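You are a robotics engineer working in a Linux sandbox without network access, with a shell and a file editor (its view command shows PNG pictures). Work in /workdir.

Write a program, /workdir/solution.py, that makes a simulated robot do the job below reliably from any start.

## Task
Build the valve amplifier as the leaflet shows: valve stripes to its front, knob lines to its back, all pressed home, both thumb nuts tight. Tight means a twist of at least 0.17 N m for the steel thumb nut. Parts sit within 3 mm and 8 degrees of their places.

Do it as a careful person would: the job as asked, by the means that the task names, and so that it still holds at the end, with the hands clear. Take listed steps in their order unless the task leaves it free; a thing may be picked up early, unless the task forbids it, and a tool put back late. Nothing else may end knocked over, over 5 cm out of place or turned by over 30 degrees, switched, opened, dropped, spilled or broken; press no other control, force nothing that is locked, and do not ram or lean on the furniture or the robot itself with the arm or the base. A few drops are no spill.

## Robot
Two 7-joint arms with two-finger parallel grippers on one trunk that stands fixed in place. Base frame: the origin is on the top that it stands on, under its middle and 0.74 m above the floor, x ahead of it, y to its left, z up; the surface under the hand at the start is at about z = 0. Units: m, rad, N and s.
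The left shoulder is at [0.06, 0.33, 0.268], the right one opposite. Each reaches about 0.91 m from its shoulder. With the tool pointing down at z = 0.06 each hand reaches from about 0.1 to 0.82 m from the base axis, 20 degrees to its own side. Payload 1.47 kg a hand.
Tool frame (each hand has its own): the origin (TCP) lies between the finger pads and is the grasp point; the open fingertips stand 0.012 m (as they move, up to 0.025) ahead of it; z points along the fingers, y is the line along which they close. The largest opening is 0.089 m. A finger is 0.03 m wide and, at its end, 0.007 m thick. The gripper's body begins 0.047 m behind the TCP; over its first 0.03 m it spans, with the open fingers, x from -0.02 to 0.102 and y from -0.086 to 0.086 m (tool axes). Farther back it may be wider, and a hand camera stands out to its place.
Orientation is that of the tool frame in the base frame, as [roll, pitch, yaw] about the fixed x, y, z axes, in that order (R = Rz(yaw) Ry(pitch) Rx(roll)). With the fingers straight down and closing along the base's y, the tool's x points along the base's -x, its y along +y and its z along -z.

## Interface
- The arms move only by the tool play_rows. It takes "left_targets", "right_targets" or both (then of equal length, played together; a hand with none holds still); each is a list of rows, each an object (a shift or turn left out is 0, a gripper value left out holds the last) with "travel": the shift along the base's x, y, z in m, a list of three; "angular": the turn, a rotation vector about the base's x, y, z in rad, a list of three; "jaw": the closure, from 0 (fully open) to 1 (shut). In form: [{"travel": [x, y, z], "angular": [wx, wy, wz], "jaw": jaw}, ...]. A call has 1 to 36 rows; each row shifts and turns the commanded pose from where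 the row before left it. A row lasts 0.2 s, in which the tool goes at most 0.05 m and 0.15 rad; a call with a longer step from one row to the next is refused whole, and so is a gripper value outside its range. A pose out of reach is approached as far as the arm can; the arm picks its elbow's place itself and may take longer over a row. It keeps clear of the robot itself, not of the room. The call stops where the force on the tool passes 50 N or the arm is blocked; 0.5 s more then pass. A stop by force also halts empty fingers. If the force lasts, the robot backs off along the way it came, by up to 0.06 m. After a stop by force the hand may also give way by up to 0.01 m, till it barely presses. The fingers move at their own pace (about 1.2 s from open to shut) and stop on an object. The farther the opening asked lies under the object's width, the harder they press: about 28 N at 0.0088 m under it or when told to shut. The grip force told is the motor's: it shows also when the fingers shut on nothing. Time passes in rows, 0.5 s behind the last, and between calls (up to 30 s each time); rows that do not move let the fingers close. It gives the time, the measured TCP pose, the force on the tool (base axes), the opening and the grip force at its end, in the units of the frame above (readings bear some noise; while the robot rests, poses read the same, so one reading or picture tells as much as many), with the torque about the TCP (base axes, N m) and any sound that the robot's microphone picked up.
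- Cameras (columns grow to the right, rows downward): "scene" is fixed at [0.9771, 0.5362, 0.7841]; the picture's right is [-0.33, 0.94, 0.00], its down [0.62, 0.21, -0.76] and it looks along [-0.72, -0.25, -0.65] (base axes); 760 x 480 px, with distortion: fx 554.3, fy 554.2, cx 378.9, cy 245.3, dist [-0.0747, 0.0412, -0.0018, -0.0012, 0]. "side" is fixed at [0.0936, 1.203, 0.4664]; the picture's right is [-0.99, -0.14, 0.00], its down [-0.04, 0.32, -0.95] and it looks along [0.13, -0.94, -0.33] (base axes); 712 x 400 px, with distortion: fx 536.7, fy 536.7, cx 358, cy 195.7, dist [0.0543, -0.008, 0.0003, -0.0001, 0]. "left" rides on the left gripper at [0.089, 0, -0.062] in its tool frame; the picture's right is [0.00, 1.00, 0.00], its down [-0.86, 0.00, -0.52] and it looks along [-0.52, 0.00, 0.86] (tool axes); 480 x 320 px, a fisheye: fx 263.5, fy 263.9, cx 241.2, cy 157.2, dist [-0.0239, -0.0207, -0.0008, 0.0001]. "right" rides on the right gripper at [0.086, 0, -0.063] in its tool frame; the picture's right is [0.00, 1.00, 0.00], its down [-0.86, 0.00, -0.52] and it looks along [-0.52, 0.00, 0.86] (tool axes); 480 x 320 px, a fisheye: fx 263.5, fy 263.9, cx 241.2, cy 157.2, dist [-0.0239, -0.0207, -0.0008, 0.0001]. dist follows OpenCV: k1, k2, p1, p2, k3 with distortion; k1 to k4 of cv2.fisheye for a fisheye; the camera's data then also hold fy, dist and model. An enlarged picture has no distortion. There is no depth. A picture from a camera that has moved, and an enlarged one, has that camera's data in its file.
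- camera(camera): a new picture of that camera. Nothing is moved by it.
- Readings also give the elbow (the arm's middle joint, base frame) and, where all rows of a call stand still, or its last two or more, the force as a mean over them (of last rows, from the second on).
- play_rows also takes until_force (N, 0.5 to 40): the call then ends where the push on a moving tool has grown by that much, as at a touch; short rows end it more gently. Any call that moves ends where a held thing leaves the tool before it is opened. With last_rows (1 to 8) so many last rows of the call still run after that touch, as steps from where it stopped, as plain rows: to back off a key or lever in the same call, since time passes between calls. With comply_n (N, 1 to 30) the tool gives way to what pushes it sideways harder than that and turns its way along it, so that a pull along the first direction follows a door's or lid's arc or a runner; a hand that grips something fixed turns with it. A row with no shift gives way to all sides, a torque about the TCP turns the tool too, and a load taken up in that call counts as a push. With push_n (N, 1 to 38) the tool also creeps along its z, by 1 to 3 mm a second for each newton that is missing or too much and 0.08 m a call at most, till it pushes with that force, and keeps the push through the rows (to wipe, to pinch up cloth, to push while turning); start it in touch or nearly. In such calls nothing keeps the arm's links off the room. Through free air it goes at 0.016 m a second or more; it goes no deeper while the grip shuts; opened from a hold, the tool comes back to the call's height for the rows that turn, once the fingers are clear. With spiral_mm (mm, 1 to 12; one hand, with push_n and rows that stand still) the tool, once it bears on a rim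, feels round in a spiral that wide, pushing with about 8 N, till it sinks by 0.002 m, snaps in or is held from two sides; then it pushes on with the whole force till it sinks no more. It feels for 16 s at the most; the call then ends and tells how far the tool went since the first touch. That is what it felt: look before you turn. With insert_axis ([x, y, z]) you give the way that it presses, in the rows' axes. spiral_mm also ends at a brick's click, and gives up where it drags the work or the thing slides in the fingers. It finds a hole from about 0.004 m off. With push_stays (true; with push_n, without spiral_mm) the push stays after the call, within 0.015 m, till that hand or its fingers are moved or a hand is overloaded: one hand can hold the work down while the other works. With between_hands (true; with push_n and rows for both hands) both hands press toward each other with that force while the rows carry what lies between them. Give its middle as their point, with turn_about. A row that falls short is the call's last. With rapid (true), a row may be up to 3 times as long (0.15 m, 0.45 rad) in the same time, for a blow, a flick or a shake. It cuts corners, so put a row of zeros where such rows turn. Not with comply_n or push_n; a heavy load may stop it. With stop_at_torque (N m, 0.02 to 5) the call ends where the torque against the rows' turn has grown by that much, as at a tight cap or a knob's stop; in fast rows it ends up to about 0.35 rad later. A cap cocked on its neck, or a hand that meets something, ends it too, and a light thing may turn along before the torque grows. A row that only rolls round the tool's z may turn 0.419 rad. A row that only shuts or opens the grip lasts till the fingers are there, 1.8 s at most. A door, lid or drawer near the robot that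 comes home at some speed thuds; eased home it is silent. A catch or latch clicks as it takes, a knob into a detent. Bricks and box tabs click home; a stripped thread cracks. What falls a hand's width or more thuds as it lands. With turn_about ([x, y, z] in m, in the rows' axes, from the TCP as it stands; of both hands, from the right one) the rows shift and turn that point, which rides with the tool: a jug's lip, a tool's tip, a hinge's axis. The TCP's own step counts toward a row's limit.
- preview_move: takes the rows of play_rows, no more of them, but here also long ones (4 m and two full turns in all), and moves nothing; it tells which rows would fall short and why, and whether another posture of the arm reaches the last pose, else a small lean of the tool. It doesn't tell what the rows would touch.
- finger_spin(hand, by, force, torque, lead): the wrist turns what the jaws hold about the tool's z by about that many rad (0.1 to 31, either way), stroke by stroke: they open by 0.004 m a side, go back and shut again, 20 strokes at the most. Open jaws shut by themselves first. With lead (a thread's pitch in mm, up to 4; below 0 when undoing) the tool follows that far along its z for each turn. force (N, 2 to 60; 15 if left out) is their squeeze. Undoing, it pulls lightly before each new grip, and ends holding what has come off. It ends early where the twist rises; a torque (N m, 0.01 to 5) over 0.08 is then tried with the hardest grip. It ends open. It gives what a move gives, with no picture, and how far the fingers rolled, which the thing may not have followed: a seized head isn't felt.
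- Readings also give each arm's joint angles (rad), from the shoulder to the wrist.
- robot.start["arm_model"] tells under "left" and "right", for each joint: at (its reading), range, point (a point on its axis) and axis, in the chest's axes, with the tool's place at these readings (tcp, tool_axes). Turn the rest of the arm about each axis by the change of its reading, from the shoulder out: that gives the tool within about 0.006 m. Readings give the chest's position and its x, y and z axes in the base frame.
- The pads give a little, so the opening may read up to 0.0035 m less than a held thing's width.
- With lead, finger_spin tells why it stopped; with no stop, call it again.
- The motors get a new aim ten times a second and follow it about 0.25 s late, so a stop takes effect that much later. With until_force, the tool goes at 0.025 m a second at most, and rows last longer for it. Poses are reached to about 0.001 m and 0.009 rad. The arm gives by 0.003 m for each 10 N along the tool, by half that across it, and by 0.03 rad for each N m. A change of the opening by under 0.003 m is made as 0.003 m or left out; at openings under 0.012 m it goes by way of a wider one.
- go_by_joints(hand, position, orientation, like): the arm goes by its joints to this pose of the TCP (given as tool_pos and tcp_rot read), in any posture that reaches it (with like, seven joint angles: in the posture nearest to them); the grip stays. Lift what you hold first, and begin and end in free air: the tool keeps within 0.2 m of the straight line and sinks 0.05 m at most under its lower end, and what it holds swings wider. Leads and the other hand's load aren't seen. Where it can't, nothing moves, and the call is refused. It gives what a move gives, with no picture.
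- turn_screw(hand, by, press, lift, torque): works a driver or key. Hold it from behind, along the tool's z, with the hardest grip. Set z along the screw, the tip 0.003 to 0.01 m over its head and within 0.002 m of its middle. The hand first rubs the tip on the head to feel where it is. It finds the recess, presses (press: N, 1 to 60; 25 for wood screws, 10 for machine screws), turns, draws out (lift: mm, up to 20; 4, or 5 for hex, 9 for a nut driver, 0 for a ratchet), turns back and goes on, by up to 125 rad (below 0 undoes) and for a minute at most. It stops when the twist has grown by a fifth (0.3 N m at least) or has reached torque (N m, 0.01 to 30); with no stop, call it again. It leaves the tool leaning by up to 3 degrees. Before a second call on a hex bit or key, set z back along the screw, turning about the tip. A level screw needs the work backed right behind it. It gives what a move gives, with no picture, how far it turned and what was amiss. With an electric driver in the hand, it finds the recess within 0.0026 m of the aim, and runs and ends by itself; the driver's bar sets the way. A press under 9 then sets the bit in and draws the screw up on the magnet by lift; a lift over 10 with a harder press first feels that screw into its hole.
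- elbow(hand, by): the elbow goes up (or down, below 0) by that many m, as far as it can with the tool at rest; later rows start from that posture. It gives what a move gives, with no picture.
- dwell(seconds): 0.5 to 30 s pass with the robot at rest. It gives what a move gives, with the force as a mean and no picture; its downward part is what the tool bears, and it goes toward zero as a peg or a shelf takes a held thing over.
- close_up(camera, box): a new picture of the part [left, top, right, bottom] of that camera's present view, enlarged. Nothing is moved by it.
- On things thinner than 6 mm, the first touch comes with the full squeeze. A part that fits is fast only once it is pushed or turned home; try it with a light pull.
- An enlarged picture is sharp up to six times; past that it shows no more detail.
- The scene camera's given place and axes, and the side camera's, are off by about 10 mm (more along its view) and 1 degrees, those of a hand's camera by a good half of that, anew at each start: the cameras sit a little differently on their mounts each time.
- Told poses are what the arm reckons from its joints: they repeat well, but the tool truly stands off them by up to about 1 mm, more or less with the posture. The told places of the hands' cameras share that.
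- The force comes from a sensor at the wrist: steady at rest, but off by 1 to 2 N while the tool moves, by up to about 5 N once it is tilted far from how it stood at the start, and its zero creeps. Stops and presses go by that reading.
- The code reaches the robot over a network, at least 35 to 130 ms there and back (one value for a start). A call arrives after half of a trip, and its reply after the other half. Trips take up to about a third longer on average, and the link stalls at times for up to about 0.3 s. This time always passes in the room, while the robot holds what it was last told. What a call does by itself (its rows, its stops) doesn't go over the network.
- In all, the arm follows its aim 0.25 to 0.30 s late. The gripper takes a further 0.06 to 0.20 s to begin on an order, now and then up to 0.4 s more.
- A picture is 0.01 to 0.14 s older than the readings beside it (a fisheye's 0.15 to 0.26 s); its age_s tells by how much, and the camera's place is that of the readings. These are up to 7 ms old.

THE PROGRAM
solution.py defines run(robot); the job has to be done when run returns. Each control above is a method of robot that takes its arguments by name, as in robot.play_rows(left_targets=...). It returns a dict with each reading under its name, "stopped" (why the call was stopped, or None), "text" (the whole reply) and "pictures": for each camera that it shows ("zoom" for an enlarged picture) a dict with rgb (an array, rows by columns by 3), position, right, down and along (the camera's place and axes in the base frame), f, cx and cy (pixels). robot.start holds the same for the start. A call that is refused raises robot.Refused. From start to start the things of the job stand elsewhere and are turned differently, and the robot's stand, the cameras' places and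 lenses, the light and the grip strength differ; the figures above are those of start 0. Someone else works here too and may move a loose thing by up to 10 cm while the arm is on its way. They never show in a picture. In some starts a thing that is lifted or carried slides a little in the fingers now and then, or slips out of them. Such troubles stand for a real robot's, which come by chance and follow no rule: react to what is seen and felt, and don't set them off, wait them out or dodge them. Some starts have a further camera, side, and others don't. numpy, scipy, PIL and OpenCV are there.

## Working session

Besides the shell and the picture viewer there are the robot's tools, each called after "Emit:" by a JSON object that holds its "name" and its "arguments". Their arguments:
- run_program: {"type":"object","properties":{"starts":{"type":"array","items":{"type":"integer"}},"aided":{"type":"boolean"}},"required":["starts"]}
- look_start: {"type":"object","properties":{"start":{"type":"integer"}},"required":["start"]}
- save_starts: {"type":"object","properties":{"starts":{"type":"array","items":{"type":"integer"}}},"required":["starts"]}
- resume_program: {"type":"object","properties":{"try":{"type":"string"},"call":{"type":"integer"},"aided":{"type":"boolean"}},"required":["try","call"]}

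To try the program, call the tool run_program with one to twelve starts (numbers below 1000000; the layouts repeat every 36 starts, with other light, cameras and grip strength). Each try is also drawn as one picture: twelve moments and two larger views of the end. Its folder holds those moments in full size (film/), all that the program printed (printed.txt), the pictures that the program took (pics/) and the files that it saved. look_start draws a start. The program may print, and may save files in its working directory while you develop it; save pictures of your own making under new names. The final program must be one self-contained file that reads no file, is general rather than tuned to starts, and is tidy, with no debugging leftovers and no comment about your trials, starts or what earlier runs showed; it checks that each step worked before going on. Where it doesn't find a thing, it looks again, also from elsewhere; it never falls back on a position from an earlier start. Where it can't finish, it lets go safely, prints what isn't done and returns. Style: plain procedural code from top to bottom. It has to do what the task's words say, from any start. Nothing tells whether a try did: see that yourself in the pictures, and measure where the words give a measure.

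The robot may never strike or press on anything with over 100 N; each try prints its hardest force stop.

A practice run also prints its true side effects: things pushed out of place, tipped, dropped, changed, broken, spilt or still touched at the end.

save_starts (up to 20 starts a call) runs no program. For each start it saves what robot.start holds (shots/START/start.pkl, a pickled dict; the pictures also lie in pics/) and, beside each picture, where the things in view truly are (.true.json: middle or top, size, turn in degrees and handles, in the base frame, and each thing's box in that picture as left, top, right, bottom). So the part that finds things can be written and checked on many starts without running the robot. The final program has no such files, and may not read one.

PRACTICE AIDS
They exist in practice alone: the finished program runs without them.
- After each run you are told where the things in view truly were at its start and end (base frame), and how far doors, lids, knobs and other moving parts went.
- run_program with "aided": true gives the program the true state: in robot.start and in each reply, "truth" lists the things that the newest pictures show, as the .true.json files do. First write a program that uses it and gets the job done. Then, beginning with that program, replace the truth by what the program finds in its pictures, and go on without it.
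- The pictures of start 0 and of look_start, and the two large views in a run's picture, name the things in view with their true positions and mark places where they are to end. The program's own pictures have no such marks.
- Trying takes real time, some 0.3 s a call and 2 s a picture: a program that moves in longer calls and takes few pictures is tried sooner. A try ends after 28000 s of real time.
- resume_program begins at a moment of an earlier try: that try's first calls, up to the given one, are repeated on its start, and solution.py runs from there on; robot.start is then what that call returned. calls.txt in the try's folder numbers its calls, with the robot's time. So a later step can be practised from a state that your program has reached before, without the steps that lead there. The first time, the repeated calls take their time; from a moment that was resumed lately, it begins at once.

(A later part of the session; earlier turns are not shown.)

```bash
cd /workdir; ls runs/035_start305/pics | wc -l; ls runs/035_start305/pics | tail -130 | tr '\n' ' '; cat ps.py; cat src/a_core.py
```

```text
402
386_zoom.json 386_zoom.png 387_zoom.json 387_zoom.png 389_zoom.json 389_zoom.png 390_zoom.json 390_zoom.png 391_zoom.json 391_zoom.png 392_zoom.json 392_zoom.png 398_left.json 398_left.png 399_zoom.json 399_zoom.png 400_zoom.json 400_zoom.png 402_zoom.json 402_zoom.png 406_zoom.json 406_zoom.png 410_zoom.json 410_zoom.png 422_zoom.json 422_zoom.png 430_zoom.json 430_zoom.png 438_zoom.json 438_zoom.png 439_zoom.json 439_zoom.png 445_zoom.json 445_zoom.png 447_zoom.json 447_zoom.png 454_zoom.json 454_zoom.png 455_zoom.json 455_zoom.png 460_zoom.json 460_zoom.png 465_zoom.json 465_zoom.png 466_zoom.json 466_zoom.png 468_zoom.json 468_zoom.png 475_zoom.json 475_zoom.png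 476_zoom.json 476_zoom.png 479_zoom.json 479_zoom.png 486_zoom.json 486_zoom.png 487_zoom.json 487_zoom.png 489_zoom.json 489_zoom.png 491_zoom.json 491_zoom.png 498_zoom.json 498_zoom.png 499_zoom.json 499_zoom.png 502_zoom.json 502_zoom.png 508_zoom.json 508_zoom.png 510_zoom.json 510_zoom.png 511_zoom.json 511_zoom.png 519_zoom.json 519_zoom.png 520_zoom.json 520_zoom.png 531_zoom.json 531_zoom.png 537_left.json 537_left.png 538_zoom.json 538_zoom.png 539_zoom.json 539_zoom.png 541_zoom.json 541_zoom.png 545_zoom.json 545_zoom.png 546_zoom.json 546_zoom.png 550_zoom.json 550_zoom.png 561_zoom.json 561_zoom.png 562_zoom.json 562_zoom.png 571_zoom.json 571_zoom.png 573_zoom.json 573_zoom.png 580_zoom.json 580_zoom.png 581_zoom.json 581_zoom.png 584_zoom.json 584_zoom.png 588_zoom.json 588_zoom.png 592_zoom.json 592_zoom.png 593_zoom.json 593_zoom.png 596_zoom.json 596_zoom.png 600_zoom.json 600_zoom.png 601_zoom.json 601_zoom.png 606_zoom.json 606_zoom.png 607_zoom.json 607_zoom.png 611_zoom.json 611_zoom.png 612_zoom.json 612_zoom.png 620_zoom.json 620_zoom.png """ps.py RUN from to [cols width] : sheet of a run's own pictures"""
import sys,glob,os,cv2
from data import sheet
def pics(run,a,b):
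    fs=[f for f in sorted(glob.glob(f'/workdir/runs/{run}/pics/*.png')) if a<=int(os.path.basename(f).split('_')[0])<=b]
    return [cv2.imread(f)[...,::-1] for f in fs],[run[-3:]+' '+os.path.basename(f)[:-4] for f in fs]
I,L=[],[]
args=sys.argv[1:]
while len(args)>=3:
    i,l=pics(args[0],int(args[1]),int(args[2])); I+=i; L+=l; args=args[3:]
sheet(I,6,220,labels=L)
"""Builds the valve amplifier in the leaflet's order, guided by the hand cameras and by touch."""
from itertools import product
from types import SimpleNamespace

import cv2
import numpy as np
from scipy.optimize import least_squares
from scipy.spatial.distance import cdist
from scipy.spatial.transform import Rotation

HANDS = ("left", "right")
UP = np.array([0.0, 0.0, 1.0])
OPEN = 0.0889
HIGH = 0.32  # a hand at this height is over everything
WRIST = 0.247  # from the TCP back to the wrist
PAD = 0.018  # from the TCP on to where the pads bear on a part

# The chassis frame lies on the table under the middle socket, x along the sockets, y to the back.
# A part's frame lies in the middle of its foot, z along its axis, and ends parallel to the chassis.
DECK = 0.052
SOCKET_TOP = 0.065
SOCKETS = (-0.104, -0.052, 0.0, 0.052, 0.104)
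FRONT_ROW = -0.062
DIALS = (-0.105, -0.052, 0.001)
PILOT = 0.078
MAINS = 0.13
POSTS = (-0.145, 0.145)
GUARD_TOP = 0.1575
POST_TOP = 0.169
TRANSFORMERS = (((-0.107, 0.046, DECK), (-0.033, 0.095, 0.105)), ((0.024, 0.046, DECK), (0.112, 0.095, 0.105)))
BOARD = 0.009
LEAFLET_SLOPE = 1.1

# height, radius: outer size; width: between the fingers; grip: the TCP's height over the foot;
# entry: how far over its seat the part first meets the chassis.
PARTS = {
    "knob": dict(height=0.018, radius=0.0135, width=0.0215, grip=0.029, entry=0.012),
    "cap": dict(height=0.018, radius=0.0105, width=0.0207, grip=0.0275, entry=0.010),
    "short": dict(height=0.074, radius=0.016, width=0.0281, grip=0.068, entry=0.013),
    "tall": dict(height=0.090, radius=0.016, width=0.0293, grip=0.078, entry=0.013),
    "fat": dict(height=0.096, radius=0.019, width=0.037, grip=0.078, entry=0.013),
    "shield": dict(height=0.066, radius=0.0195, width=0.0384, grip=0.054, entry=0.076),
    "guard": dict(height=0.012, radius=0.022, width=0.0441, grip=0.019, entry=0.015),
    "nut": dict(height=0.017, radius=0.0125, width=0.0246, grip=0.029, entry=0.006),
}
VALVES = ("short", "tall", "fat")
MARKED = VALVES + ("knob",)
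SNAPPING = MARKED + ("cap",)
ON_LEVEL_GROUND = ("knob", "cap", "shield")

STEPS = (
    ("GAIN knob", "knob", (DIALS[0], FRONT_ROW, 0.055)),
    ("TONE knob", "knob", (DIALS[1], FRONT_ROW, 0.055)),
    ("VOLUME knob", "knob", (DIALS[2], FRONT_ROW, 0.055)),
    ("lamp cap", "cap", (PILOT, FRONT_ROW, 0.055)),
    ("first short valve", "short", (SOCKETS[0], 0.0, 0.053)),
    ("second short valve", "short", (SOCKETS[1], 0.0, 0.053)),
    ("first shield", "shield", (SOCKETS[0], 0.0, DECK)),
    ("second shield", "shield", (SOCKETS[1], 0.0, DECK)),
    ("first tall valve", "tall", (SOCKETS[2], 0.0, 0.053)),
    ("second tall valve", "tall", (SOCKETS[3], 0.0, 0.053)),
    ("fat valve", "fat", (SOCKETS[4], 0.0, 0.053)),
    ("valve guard", "guard", (0.0, 0.0, 0.155)),
    ("left thumb nut", "nut", (POSTS[0], 0.0, 0.164)),
    ("right thumb nut", "nut", (POSTS[1], 0.0, 0.164)),
)

S = SimpleNamespace()


class Setback(Exception):
    """A step did not go as planned and has to be begun again."""


# ---------------------------------------------------------------- geometry

def wrap(angle):
    return (angle + np.pi) % (2 * np.pi) - np.pi


def turn(vector):
    return Rotation.from_rotvec(vector).as_matrix()


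def unit(v):
    return v / (np.linalg.norm(v, axis=-1, keepdims=True) + 1e-12)


def heading(v):
    return np.arctan2(v[1], v[0])


def compass(angle):
    return np.array([np.cos(angle), np.sin(angle), 0.0])


def orient(psi, lean=0.0):
    """Tool axes with the fingers down and the camera toward psi; a lean above 0 lifts the camera."""
    return turn(UP * psi) @ np.diag([1.0, -1.0, -1.0]) @ turn([0.0, lean, 0.0])


def thing(kind, p, R, **more):
    return dict(kind=kind, p=np.array(p, float), R=np.array(R, float), **more)


def place_of(frame, local):
    return frame["p"] + np.asarray(local) @ frame["R"].T


def local(frame, points):
    return (points - frame["p"]) @ frame["R"]


def middle(part):
    return place_of(part, UP * PARTS[part["kind"]]["height"] / 2) if part["kind"] in PARTS else part["p"]


def is_upright(part):
    return (abs(part["R"][2, 2]) if part["kind"] == "shield" else part["R"][2, 2]) > 0.97


def apart(a, b):
    return np.linalg.norm((a - b)[..., :2], axis=-1)


# ---------------------------------------------------------------- the arms

def begin(robot):
    S.robot, S.now = robot, robot.start
    S.arms = robot.start["arm_model"]
    S.chest = np.array(robot.start["chest position"])
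    S.shoulder = {h: S.chest + S.arms[h]["point"][0] for h in HANDS}
    S.aim = {h: tool(h) for h in HANDS}
    S.lens, S.mount, S.trim = {}, {}, {}
    for hand in HANDS:
        picture = robot.start["pictures"][hand]
        p, R = tool(hand)
        S.lens[hand] = picture
        S.mount[hand] = ((picture["position"] - p) @ R, R.T @ axes_of(picture))
        S.trim[hand] = np.zeros(6)
    S.calibrated, S.parked = [], set()
    S.chassis = S.leaflet = None
    S.loose, S.fitted, S.vacated, S.cups, S.barren, S.faults = [], [], [], [], [], []
    S.held = {h: None for h in HANDS}
    S.first_views, S.last_seen = {}, {}
    S.approach, S.foiled = None, []
    S.snapped = False


def act(control, **arguments):
    try:
        reply = getattr(S.robot, control)(**arguments)
    except S.robot.Refused as refusal:
        raise Setback(f"{control} was refused: {refusal}")
    if "left_tool_pos" in reply:
        S.now = reply
    S.snapped |= any(line.startswith("heard") and "snap" in line for line in reply["text"].split("\n"))
    return reply


def tool(hand):
    return (np.array(S.now[hand + "_tool_pos"]),
            Rotation.from_euler("xyz", S.now[hand + "_tcp_rot"]).as_matrix())


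def opening(hand):
    return S.now[hand + "_gripper_width"]


def upward_force(hand):
    return S.now[hand + "_wrist_force"][2]


def carried(hand):
    """The hand's load, in the base frame."""
    p, R = tool(hand)
    load = S.held[hand]
    return thing(load["kind"], p + R @ load["p"], R @ load["R"])


def side(hand):
    return 1.0 if hand == "left" else -1.0


def other(hand):
    return HANDS[1 - HANDS.index(hand)]


def bearing(hand, p):
    return heading(p - S.shoulder[hand])


def wrist_turn(hand, p, psi):
    return wrap(psi - bearing(hand, p))


def attitude(hand):
    """The present heading, counted on as the wrist is wound, and the present lean."""
    p, R = S.aim[hand]
    psi = heading(R[:, 1]) + np.pi / 2
    lean = np.arctan2(R[:, 2] @ compass(psi), -R[2, 2])
    wound = bearing(hand, p) + side(hand) * S.now[hand + "_joint angles"][6] * (not is_tilted(lean))
    return wound + wrap(psi - wound), lean


def is_tilted(lean):
    return not -0.3 < lean < 0.5


def forward(hand, q):
    """The TCP, the tool's axes, the Jacobian and the joints' places at these joint angles."""
    arm = S.arms[hand]
    R, shift, axes, points = np.eye(3), S.chest, [], []
    for axis, point, change in zip(np.array(arm["axis"]), np.array(arm["point"]), q - arm["at"]):
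        axes.append(R @ axis)
        points.append(R @ point + shift)
        joint = turn(axis * change)
        shift, R = shift + R @ (point - joint @ point), R @ joint
    p = R @ arm["tcp"] + shift
    jacobian = np.vstack([np.cross(axes, p - points).T, np.transpose(axes)])
    return p, R @ np.array(arm["tool_axes"]).T, jacobian, np.array(points)


def posture(hand, p, psi, lean):
    """Joint angles for a pose with the elbow up, and whether they reach it."""
    q = np.array([-side(hand) * bearing(hand, p), 0, 0, 1.5, 0, 1.5, side(hand) * wrist_turn(hand, p, psi)])
    low, high = np.array(S.arms[hand]["range"]).T
    goal = orient(psi, lean)
    for _ in range(40):
        at, R, jacobian, _ = forward(hand, q)
        miss = np.r_[p - at, Rotation.from_matrix(goal @ R.T).as_rotvec()]
        if np.linalg.norm(miss) < 1e-3:
            return q, True
        jacobian[:, 2] *= 0.2
        step = jacobian.T @ np.linalg.solve(jacobian @ jacobian.T + 1e-4 * np.eye(6), miss) * [1, 1, 0.2, 1, 1, 1, 1]
        q = np.clip(q + step * min(1.0, 0.4 / abs(step).max()), low + 0.05, high - 0.05)
    return q, False


def play(hand, rows, **options):
    """Plays rows and keeps track of the commanded pose."""
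    p, R = S.aim[hand]
    for row in rows:
        p, R = p + row.get("travel", 0.0), turn(row.get("angular", np.zeros(3))) @ R
    reply = act("play_rows", **{hand + "_targets": rows}, **options)
    at, axes = tool(hand)
    astray = np.linalg.norm(at - p) > 0.0025 or Rotation.from_matrix(axes @ R.T).magnitude() > 0.02
    S.aim[hand] = (at, axes) if reply["stopped"] or astray or "push_n" in options else (p, R)
    return reply


def closure(width):
    return float(np.clip(1 - width / OPEN, 0, 1))


def set_fingers(hand, width):
    return play(hand, [{"jaw": closure(width)}])


def rest(hand, rows=2):
    return play(hand, [{}] * rows)


def poses_between(hand, start, goals, pace):
    """Poses, one a row, from start through the goals (p, psi, lean), easing in and out of each leg."""
    p0, psi0, lean0 = start
    poses = []
    for p, psi, lean in goals:
        psi = bearing(hand, p) + wrist_turn(hand, p, psi)
        span = max(np.linalg.norm(p - p0) / pace, np.hypot(psi - psi0, lean - lean0) / 0.14)
        count = int(np.ceil(span + min(span, 1.0)))
        steps = np.minimum(np.minimum(np.arange(count) + 1, count - np.arange(count)), 2)
        for s in np.cumsum(steps) / max(steps.sum(), 1):
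            poses.append((p0 + s * (p - p0), psi0 + s * (psi - psi0), lean0 + s * (lean - lean0)))
        p0, psi0, lean0 = p, psi, lean
    return poses


def rows_through(hand, poses):
    p0, R0 = S.aim[hand]
    rows = []
    for p, psi, lean in poses:
        R = orient(psi, lean)
        angular = Rotation.from_matrix(R @ R0.T).as_rotvec()
        parts = int(max(np.linalg.norm(p - p0) / 0.0499, np.linalg.norm(angular) / 0.1499)) + 1
        rows += [{"travel": ((p - p0) / parts).tolist(), "angular": (angular / parts).tolist()}] * parts
        p0, R0 = p, R
    return rows


def move(hand, goals, pace=0.045, width=None, settle=True):
    """Moves along straight legs and makes sure of the arrival."""
    S.parked.discard(hand)
    p, psi, lean = goals[-1]
    for _ in range(2):
        rows = rows_through(hand, poses_between(hand, (S.aim[hand][0], *attitude(hand)), goals, pace))
        rows += [{}] * (2 if settle or not rows else 0)
        if width is not None:
            rows[0] = dict(rows[0], jaw=closure(width))
        for first in range(0, len(rows), 36):
            reply = play(hand, rows[first:first + 36])
            if reply["stopped"] or "out of reach" in reply["text"]:
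                raise Setback(f"the {hand} hand could not go on: {reply['stopped'] or 'out of reach'}")
        at, R = tool(hand)
        if np.linalg.norm(at - p) < 0.003 and Rotation.from_matrix(R @ orient(psi, lean).T).magnitude() < 0.03:
            return
        goals = goals[-1:]
    raise Setback(f"the {hand} hand fell short")


def rise(hand, height, pace=0.045):
    gap = height - S.aim[hand][0][2]
    if gap > 0.001:
        count = min(int(gap / pace) + 1, 36)
        if play(hand, [{"travel": [0.0, 0.0, float(gap / count)]}] * count)["stopped"]:
            raise Setback(f"the {hand} hand could not rise: {S.now['stopped']}")


def feel_along(hand, shift, force=3.0, step=0.002):
    """Moves until it touches something; tells whether it did."""
    count = int(np.clip(np.ceil(np.linalg.norm(shift) / step), 1, 36))
    return bool(play(hand, [{"travel": (shift / count).tolist()}] * count, until_force=force)["stopped"])


def unfold(hand):
    """Swings out an elbow that is bent nearly to its limit, so that the hand can sink further."""
    drop = S.now[hand + "_elbow"][2] - 0.26
    if S.now[hand + "_joint angles"][3] > S.arms[hand]["range"][3][1] - 0.08 and drop > 0.03:
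        act("elbow", hand=hand, by=-float(drop))
        S.aim[hand] = tool(hand)
        rest(hand)


def by_joints(hand, p, psi, lean):
    """Tries to go high above the table by the joints, which also sets the elbow upright."""
    goal = dict(position=[float(v) for v in p], like=posture(hand, p, psi, lean)[0].tolist(),
                orientation=Rotation.from_matrix(orient(psi, lean)).as_euler("xyz").tolist())
    for height in (HIGH - 0.02, HIGH, HIGH + 0.02):
        rise(hand, height)
        try:
            act("go_by_joints", hand=hand, **goal)
        except Setback:
            continue
        S.aim[hand] = tool(hand)
        S.parked.discard(hand)
        return True
    return False


def swing(hand, p, psi, lean=0.0):
    """Goes to a high pose by the joints, with a stop halfway if need be."""
    azimuth = (bearing(hand, S.aim[hand][0]) + bearing(hand, p)) / 2
    halfway = S.shoulder[hand] + 0.4 * compass(azimuth) + 0.08 * UP
    if not by_joints(hand, p, psi, lean):
        if not (by_joints(hand, halfway, azimuth, 0.0) and by_joints(hand, p, psi, lean)):
            raise Setback(f"the {hand} arm finds no way there")


def park(hand):
    if hand not in S.parked:
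        azimuth = side(hand) * 1.45
        swing(hand, S.shoulder[hand] + 0.4 * compass(azimuth) + 0.06 * UP, azimuth)
        S.parked.add(hand)


def take_turn(hand):
    """Only one arm is over the work at a time."""
    park(other(hand))


# ---------------------------------------------------------------- keeping clear

def hand_boxes(width):
    """The gripper as boxes (low and high corners) in the tool frame, for y above 0."""
    tip = fingertip(width)
    w = width / 2
    knuckle = np.interp(width, [0, 0.029, 0.049, OPEN], [0.050, 0.065, 0.073, 0.086])
    return np.array([
        [[-0.016, w, tip - 0.040], [0.016, w + 0.007, tip]],
        [[-0.009, w, tip - 0.045], [0.009, w + 0.014, tip - 0.009]],
        [[-0.015, w, tip - 0.065], [0.015, w + 0.021, tip - 0.040]],
        [[-0.009, 0, tip - 0.090], [0.009, (w + 0.021 + knuckle) / 2, tip - 0.050]],
        [[-0.009, 0, tip - 0.110], [0.009, knuckle, tip - 0.058]],
        [[-0.026, 0, -0.100], [0.028, 0.052, -0.042]],
        [[-0.038, 0, -0.200], [0.038, 0.054, -0.090]],
        [[-0.055, 0, -0.300], [0.055, 0.060, -0.160]],
        [[-0.056, 0, -0.125], [0.000, 0.018, -0.075]],
        [[0.070, 0, -0.105], [0.110, 0.016, -0.060]],
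        [[0.030, 0, -0.125], [0.090, 0.008, -0.085]]])


def finger_boxes(width):
    boxes = hand_boxes(width)[:4]
    return np.vstack([boxes, np.sort(boxes * [1, -1, 1], axis=1)])


def fingertip(width):
    return np.interp(width, [0, 0.03, 0.05, 0.07, OPEN], [0.025, 0.0245, 0.0225, 0.0185, 0.012])


def block(low, high, step=0.006):
    """Points on the top and sides of a box."""
    axes = [np.linspace(a, b, int((b - a) / step) + 2) for a, b in zip(low, high)]
    points = np.stack(np.meshgrid(*axes), -1).reshape(-1, 3)
    return points[(points == high).any(1) | (points[:, :2] == low[:2]).any(1)]


def column(x, y, radius, low, high, step=0.006):
    """Points on an upright cylinder."""
    around = np.linspace(0, 2 * np.pi, max(8, int(7 * radius / step)), endpoint=False)
    rings = [(radius, z) for z in np.linspace(low, high, int((high - low) / step) + 2)]
    rings += [(r, z) for r in np.arange(0, radius, 1.5 * step) for z in (low, high)]
    return np.vstack([np.c_[x + r * np.cos(around), y + r * np.sin(around), around * 0 + z] for r, z in rings])


def build_hulls():
    hulls = {kind: column(0, 0, part["radius"], 0, part["height"]) for kind, part in PARTS.items()}
    hulls["guard"] = np.vstack([block([-0.16, -0.022, 0], [0.16, 0.022, 0.0025])]
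                               + [block([-0.13, y, 0], [0.13, y + 0.002, 0.012]) for y in (-0.022, 0.02)])
    hulls["chassis"] = np.vstack(
        [block([-0.16, -0.095, 0], [0.16, 0.095, DECK], 0.008),
         column(MAINS, FRONT_ROW, 0.012, DECK, 0.078), column(PILOT, FRONT_ROW, 0.005, DECK, 0.065)]
        + [block(*box) for box in TRANSFORMERS]
        + [column(x, 0, 0.017, DECK, SOCKET_TOP) for x in SOCKETS]
        + [column(x, FRONT_ROW, 0.003, DECK, 0.066) for x in DIALS]
        + [column(x, 0, 0.006, DECK, 0.155, 0.004) for x in POSTS]
        + [column(x, 0, 0.003, 0.155, POST_TOP, 0.004) for x in POSTS])
    hulls["under guard"] = block([-0.16, -0.022, DECK], [0.16, 0.022, 0.155], 0.008)
    hulls["cup"] = column(0, 0, 0.0145, 0, 0.012)
    slope = turn([LEAFLET_SLOPE, 0, 0])
    face = block([-0.21, 0, -0.001], [0.21, 0.297, 0], 0.01)
    border = face[(abs(face[:, 0]) == 0.21) | (face[:, 1] == 0.297)] @ slope.T
    hulls["leaflet"] = np.vstack([face] + [border * [1, 1, share] @ slope for share in np.arange(0, 1, 0.06)])
    hulls["shoulder"] = np.vstack([column(0, 0, 0.062, 0, 0.17, 0.01), column(0, 0, 0.07, 0.17, 0.34, 0.01)])
    return hulls


HULLS = build_hulls()
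BOXES = {kind: np.array([[HULLS[kind].min(0), HULLS[kind].max(0)]]) * [0.9, 0.9, 1] for kind in PARTS}
BOXES["guard"] = np.array([[[-0.16, -0.022, 0], [0.16, 0.022, 0.002]]])
BOXES["leaflet"] = np.array([[[-0.21, 0, -0.17], [0.21, 0.297, -0.003]]])
BOXES["chassis"] = np.array([[[-0.159, -0.094, 0], [0.159, 0.094, 0.049]]] + [list(box) for box in TRANSFORMERS]
                            + [[[x - 0.006, -0.006, DECK], [x + 0.006, 0.006, 0.154]] for x in POSTS])


def known_things():
    return [t for t in (S.chassis, S.leaflet) if t] + S.loose + [seated(kind, seat) for _, kind, seat in S.fitted]


def is_fitted(kind):
    return any(step[1] == kind for step in S.fitted)


def obstacles(but=None):
    """Points on everything known to stand on the table; a hand from above cannot get under the guard."""
    clouds = [place_of(t, HULLS[t["kind"]]) for t in known_things() if t is not but]
    clouds += [place_of(t, HULLS["cup"]) for t in S.cups]
    if is_fitted("guard"):
        clouds.append(place_of(S.chassis, HULLS["under guard"]))
    posts = [HULLS["shoulder"] + np.r_[p[:2], 0] for p in (*S.shoulder.values(), S.chest)]
    return np.vstack(clouds + posts).astype(np.float32)


def seated(kind, seat):
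    return thing(kind, place_of(S.chassis, seat), S.chassis["R"])


def clearance(cloud, p, psi, lean, width, load=None):
    """The least gap between the cloud and the hand with its load; 0.03 m counts as plenty."""
    R = orient(psi, lean)
    local = (cloud[apart(cloud, p) < (0.2 if abs(lean) < 0.2 else 0.34)] - p) @ R
    local[:, 1] = abs(local[:, 1])
    boxes = hand_boxes(width)
    if load:
        hull = place_of(load, HULLS[load["kind"]])
        boxes = np.r_[boxes, [[hull.min(0), hull.max(0)]]]
    local = local[((local > boxes[:, 0].min(0) - 0.03) & (local < boxes[:, 1].max(0) + 0.03)).all(1)]
    boxes[:, 0, 1] = np.where(boxes[:, 0, 1] > 0, boxes[:, 0, 1], -1.0)
    beyond = np.maximum(boxes[:, None, 0] - local, local - boxes[:, None, 1])
    gaps = np.linalg.norm(np.maximum(beyond, 0), axis=2) + np.minimum(beyond.max(2), 0)
    return gaps.min(initial=0.03)


def travel(hand, p, psi, lean=0.0, width=None):
    """Goes up, across and down to a pose, no higher than it takes to clear everything."""
    cloud, load = obstacles(), S.held[hand]
    if clearance(cloud, p, psi, lean, opening(hand) if width is None else width, load) < -0.002:
        raise Setback(f"there is no room for the {hand} hand")
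    take_turn(hand)
    twist = Rotation.from_matrix(S.aim[hand][1] @ orient(psi, lean).T).magnitude()
    far = apart(S.aim[hand][0], p) > 0.045 or twist > 0.7
    slumped = load is None and abs(S.now[hand + "_joint angles"][2]) > 0.7
    if hand in S.parked or far and (slumped or is_tilted(lean) or is_tilted(attitude(hand)[1])):
        swing(hand, np.r_[p[:2], max(p[2], HIGH)], psi, lean)
    here, now = S.aim[hand][0], attitude(hand)
    span = max(opening(hand), width or 0)
    over_valves = (0.12 + (PARTS[load["kind"]]["grip"] if load else 0.025)) * (apart(here, p) > 0.045)
    for height in np.arange(min(max(here[2], p[2], over_valves), 0.36), 0.37, 0.015):
        start, end = np.r_[here[:2], max(height, here[2])], np.r_[p[:2], max(height, p[2])]
        if here[2] > p[2] + 0.03 and height < here[2] + 0.001:
            end[2] = max((here[2] + p[2]) / 2, over_valves)
        poses = poses_between(hand, (start, *now), [(end, psi, lean)], 0.015)
        need = min(0.012, clearance(cloud, start, *now, span, load) - 0.001,
                   clearance(cloud, end, psi, lean, span, load) - 0.001)
        if all(clearance(cloud, *pose, span, load) >= max(need, 0.004) for pose in poses):
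            break
    move(hand, [(start, *now), (end, psi, lean), (p, psi, lean)], width=width)


def strain(hand, p, psi, lean):
    """How awkward a nearly upright pose is for an arm: 0 is easy, 1 is at its limit."""
    shoulder = S.shoulder[hand]
    wrist = p - WRIST * orient(psi, lean)[:, 2]
    out = apart(wrist, shoulder)
    farthest = 0.076 + np.sqrt(max(0.652 ** 2 - (wrist[2] + 0.05 - shoulder[2]) ** 2, 0))
    widest_turn = np.interp(apart(p, shoulder), [0.135, 0.16, 0.185, 0.21], [0.55, 1.05, 2.2, 2.9])
    stretch = (out - farthest + 0.1) / 0.08
    return max(0.0, stretch + (stretch > 1), (0.22 - out) / 0.055,
               (abs(wrist_turn(hand, p, psi)) - widest_turn + 0.5) / 0.5,
               (0.33 - apart(p, S.shoulder[other(hand)])) / 0.08)


def awkwardness(hand, cloud, p, psi, lean, width):
    """A cost for a pose, from the arm's strain and from how near the hand comes to things."""
    effort = strain(hand, p, psi, lean)
    if effort > 1.5:
        return 100.0 + effort
    gap = clearance(cloud, p, psi, lean, width)
    return 2 * effort ** 2 + 10 * (effort > 1) + 300 * max(0, 0.012 - gap) + 100 * (gap < 0.001)


def tilted_awkwardness(hand, cloud, p, psi, lean, width):
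    """The same for a hand at any lean, whose wrist and forearm may come low."""
    gap = clearance(cloud, p, psi, lean, width)
    if gap < -0.001:
        return 100.0
    cost = 300 * max(0, 0.008 - gap) + 25 * (gap < 0.001)
    low, high = np.array(S.arms[hand]["range"]).T
    for height in (p[2], (p[2] + HIGH) / 2, HIGH):
        q, reached = posture(hand, np.r_[p[:2], height], psi, lean)
        if not reached:
            return 100.0
        joints = forward(hand, q)[3]
        links = np.vstack([np.linspace(joints[3], joints[4], 7)[2:], np.linspace(joints[5], joints[6], 3)])
        room = min(links[:, 2].min() - 0.03, cdist(links, cloud[::7]).min()) - 0.06
        slack = min((q - low).min(), (high - q).min(), abs(q[5]), q[3] - 0.5, apart(p, S.shoulder[other(hand)]))
        cost += 150 * max(0, 0.02 - room) + 8 * max(0, 0.35 - slack)
    return cost


def best_spread(cloud, p, psi, lean, width):
    """The opening that keeps the fingers farthest from both a part this wide and its neighbours."""
    return max(width + np.array([0.02, 0.014, 0.008]), key=lambda spread: clearance(cloud, p, psi, lean, spread))


def fingertips(p, psi, lean, width):
    return p + np.array([[0, y * (width / 2 + 0.004), fingertip(width)] for y in (-1, 1)]) @ orient(psi, lean).T


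def rebuff(part, *pose):
    """A cost for putting the fingertips near where they have met something beside this part."""
    bumps = np.reshape(part.get("bumps", []), (-1, 1, 3))
    return 300 * np.maximum(0, 0.02 - apart(fingertips(*pose), bumps)).sum()


def underside(lean, width):
    """How far the hand's lowest corner is over the TCP."""
    return (hand_boxes(width) * orient(0.0, lean)[2]).min(1).sum(1).min()


def lowest(part):
    return place_of(part, HULLS[part["kind"]])[:, 2].min()


# ---------------------------------------------------------------- the hand cameras

def axes_of(picture):
    return np.c_[picture["right"], picture["down"], picture["along"]]


def trimmed(p, R, trim):
    return p + R @ trim[:3], R @ turn(trim[3:])


def camera_at(hand, p, R):
    """The hand's camera, as a picture without pixels, with the tool at this pose."""
    offset, axes = S.mount[hand]
    at, axes = trimmed(p + R @ offset, R @ axes, S.trim[hand])
    lens = S.lens[hand]
    return dict(at=at, axes=axes, f=lens["f"], fy=lens["fy"], cx=lens["cx"], cy=lens["cy"], dist=lens["dist"])


def project(view, points):
    d = (points - view["at"].astype(points.dtype)) @ view["axes"].astype(points.dtype)
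    if view["dist"] is None:
        scale = 1 / np.maximum(d[..., 2], 1e-3)
    else:
        r = np.hypot(d[..., 0], d[..., 1]) + 1e-9
        t = np.arctan2(r, d[..., 2])
        k = [float(v) for v in view["dist"]]
        tt = np.minimum(t * t, 1.7)
        scale = t * (1 + tt * (k[0] + tt * (k[1] + tt * (k[2] + tt * k[3])))) / r
    return np.stack([view["f"] * scale * d[..., 0] + view["cx"], view["fy"] * scale * d[..., 1] + view["cy"]], -1)


def snapshot(hand, box=None):
    """A picture of the hand's camera, or of a part of its view."""
    if box is None:
        picture = act("camera", camera=hand)["pictures"][hand]
    else:
        picture = act("close_up", camera=hand, box=[int(v) for v in box])["pictures"]["zoom"]
    told = (np.array(picture["position"]), axes_of(picture))
    at, axes = trimmed(*told, S.trim[hand])
    R = told[1] @ S.mount[hand][1].T
    frame = dict(p=told[0] - R @ S.mount[hand][0], R=R)
    return dict(at=at, axes=axes, told=told, hand=hand, rgb=picture["rgb"], cache={}, tool=frame,
                screens=[(frame, finger_boxes(opening(hand)))], f=float(picture["f"]),
                fy=float(picture.get("fy", picture["f"])), cx=float(picture["cx"]), cy=float(picture["cy"]),
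                dist=picture["dist"] if box is None else None)


def zoom(hand, points, margin):
    """An enlarged picture that takes in the points and a margin round them."""
    view = camera_at(hand, *tool(hand))
    points = np.atleast_2d(points)
    uv = project(view, points)
    height, width = S.lens[hand]["rgb"].shape[:2]
    pad = view["f"] * margin / np.linalg.norm(points - view["at"], axis=1).min()
    half = np.clip(np.ptp(uv, axis=0).max() / 2 + pad, 36, height / 2 - 1)
    centre = np.clip((uv.min(0) + uv.max(0)) / 2, half, [width - half, height - half])
    return snapshot(hand, np.r_[centre - half, centre + half])


def viewpoint(hand, target, psi, lean, distance):
    """Where the TCP has to be for the camera to look at the target."""
    R = orient(psi, lean)
    offset, axes = S.mount[hand]
    return target - R @ (axes[:, 2] * distance + offset)
```

```bash
cd /workdir; python ps.py 035_start305 475 620; ls runs/035_start305/film
```

```text
00_0s.png
01_50s.png
02_76s.png
03_143s.png
04_210s.png
05_296s.png
06_376s.png
07_522s.png
08_651s.png
09_897s.png
10_1051s.png
11_1172s.png
```

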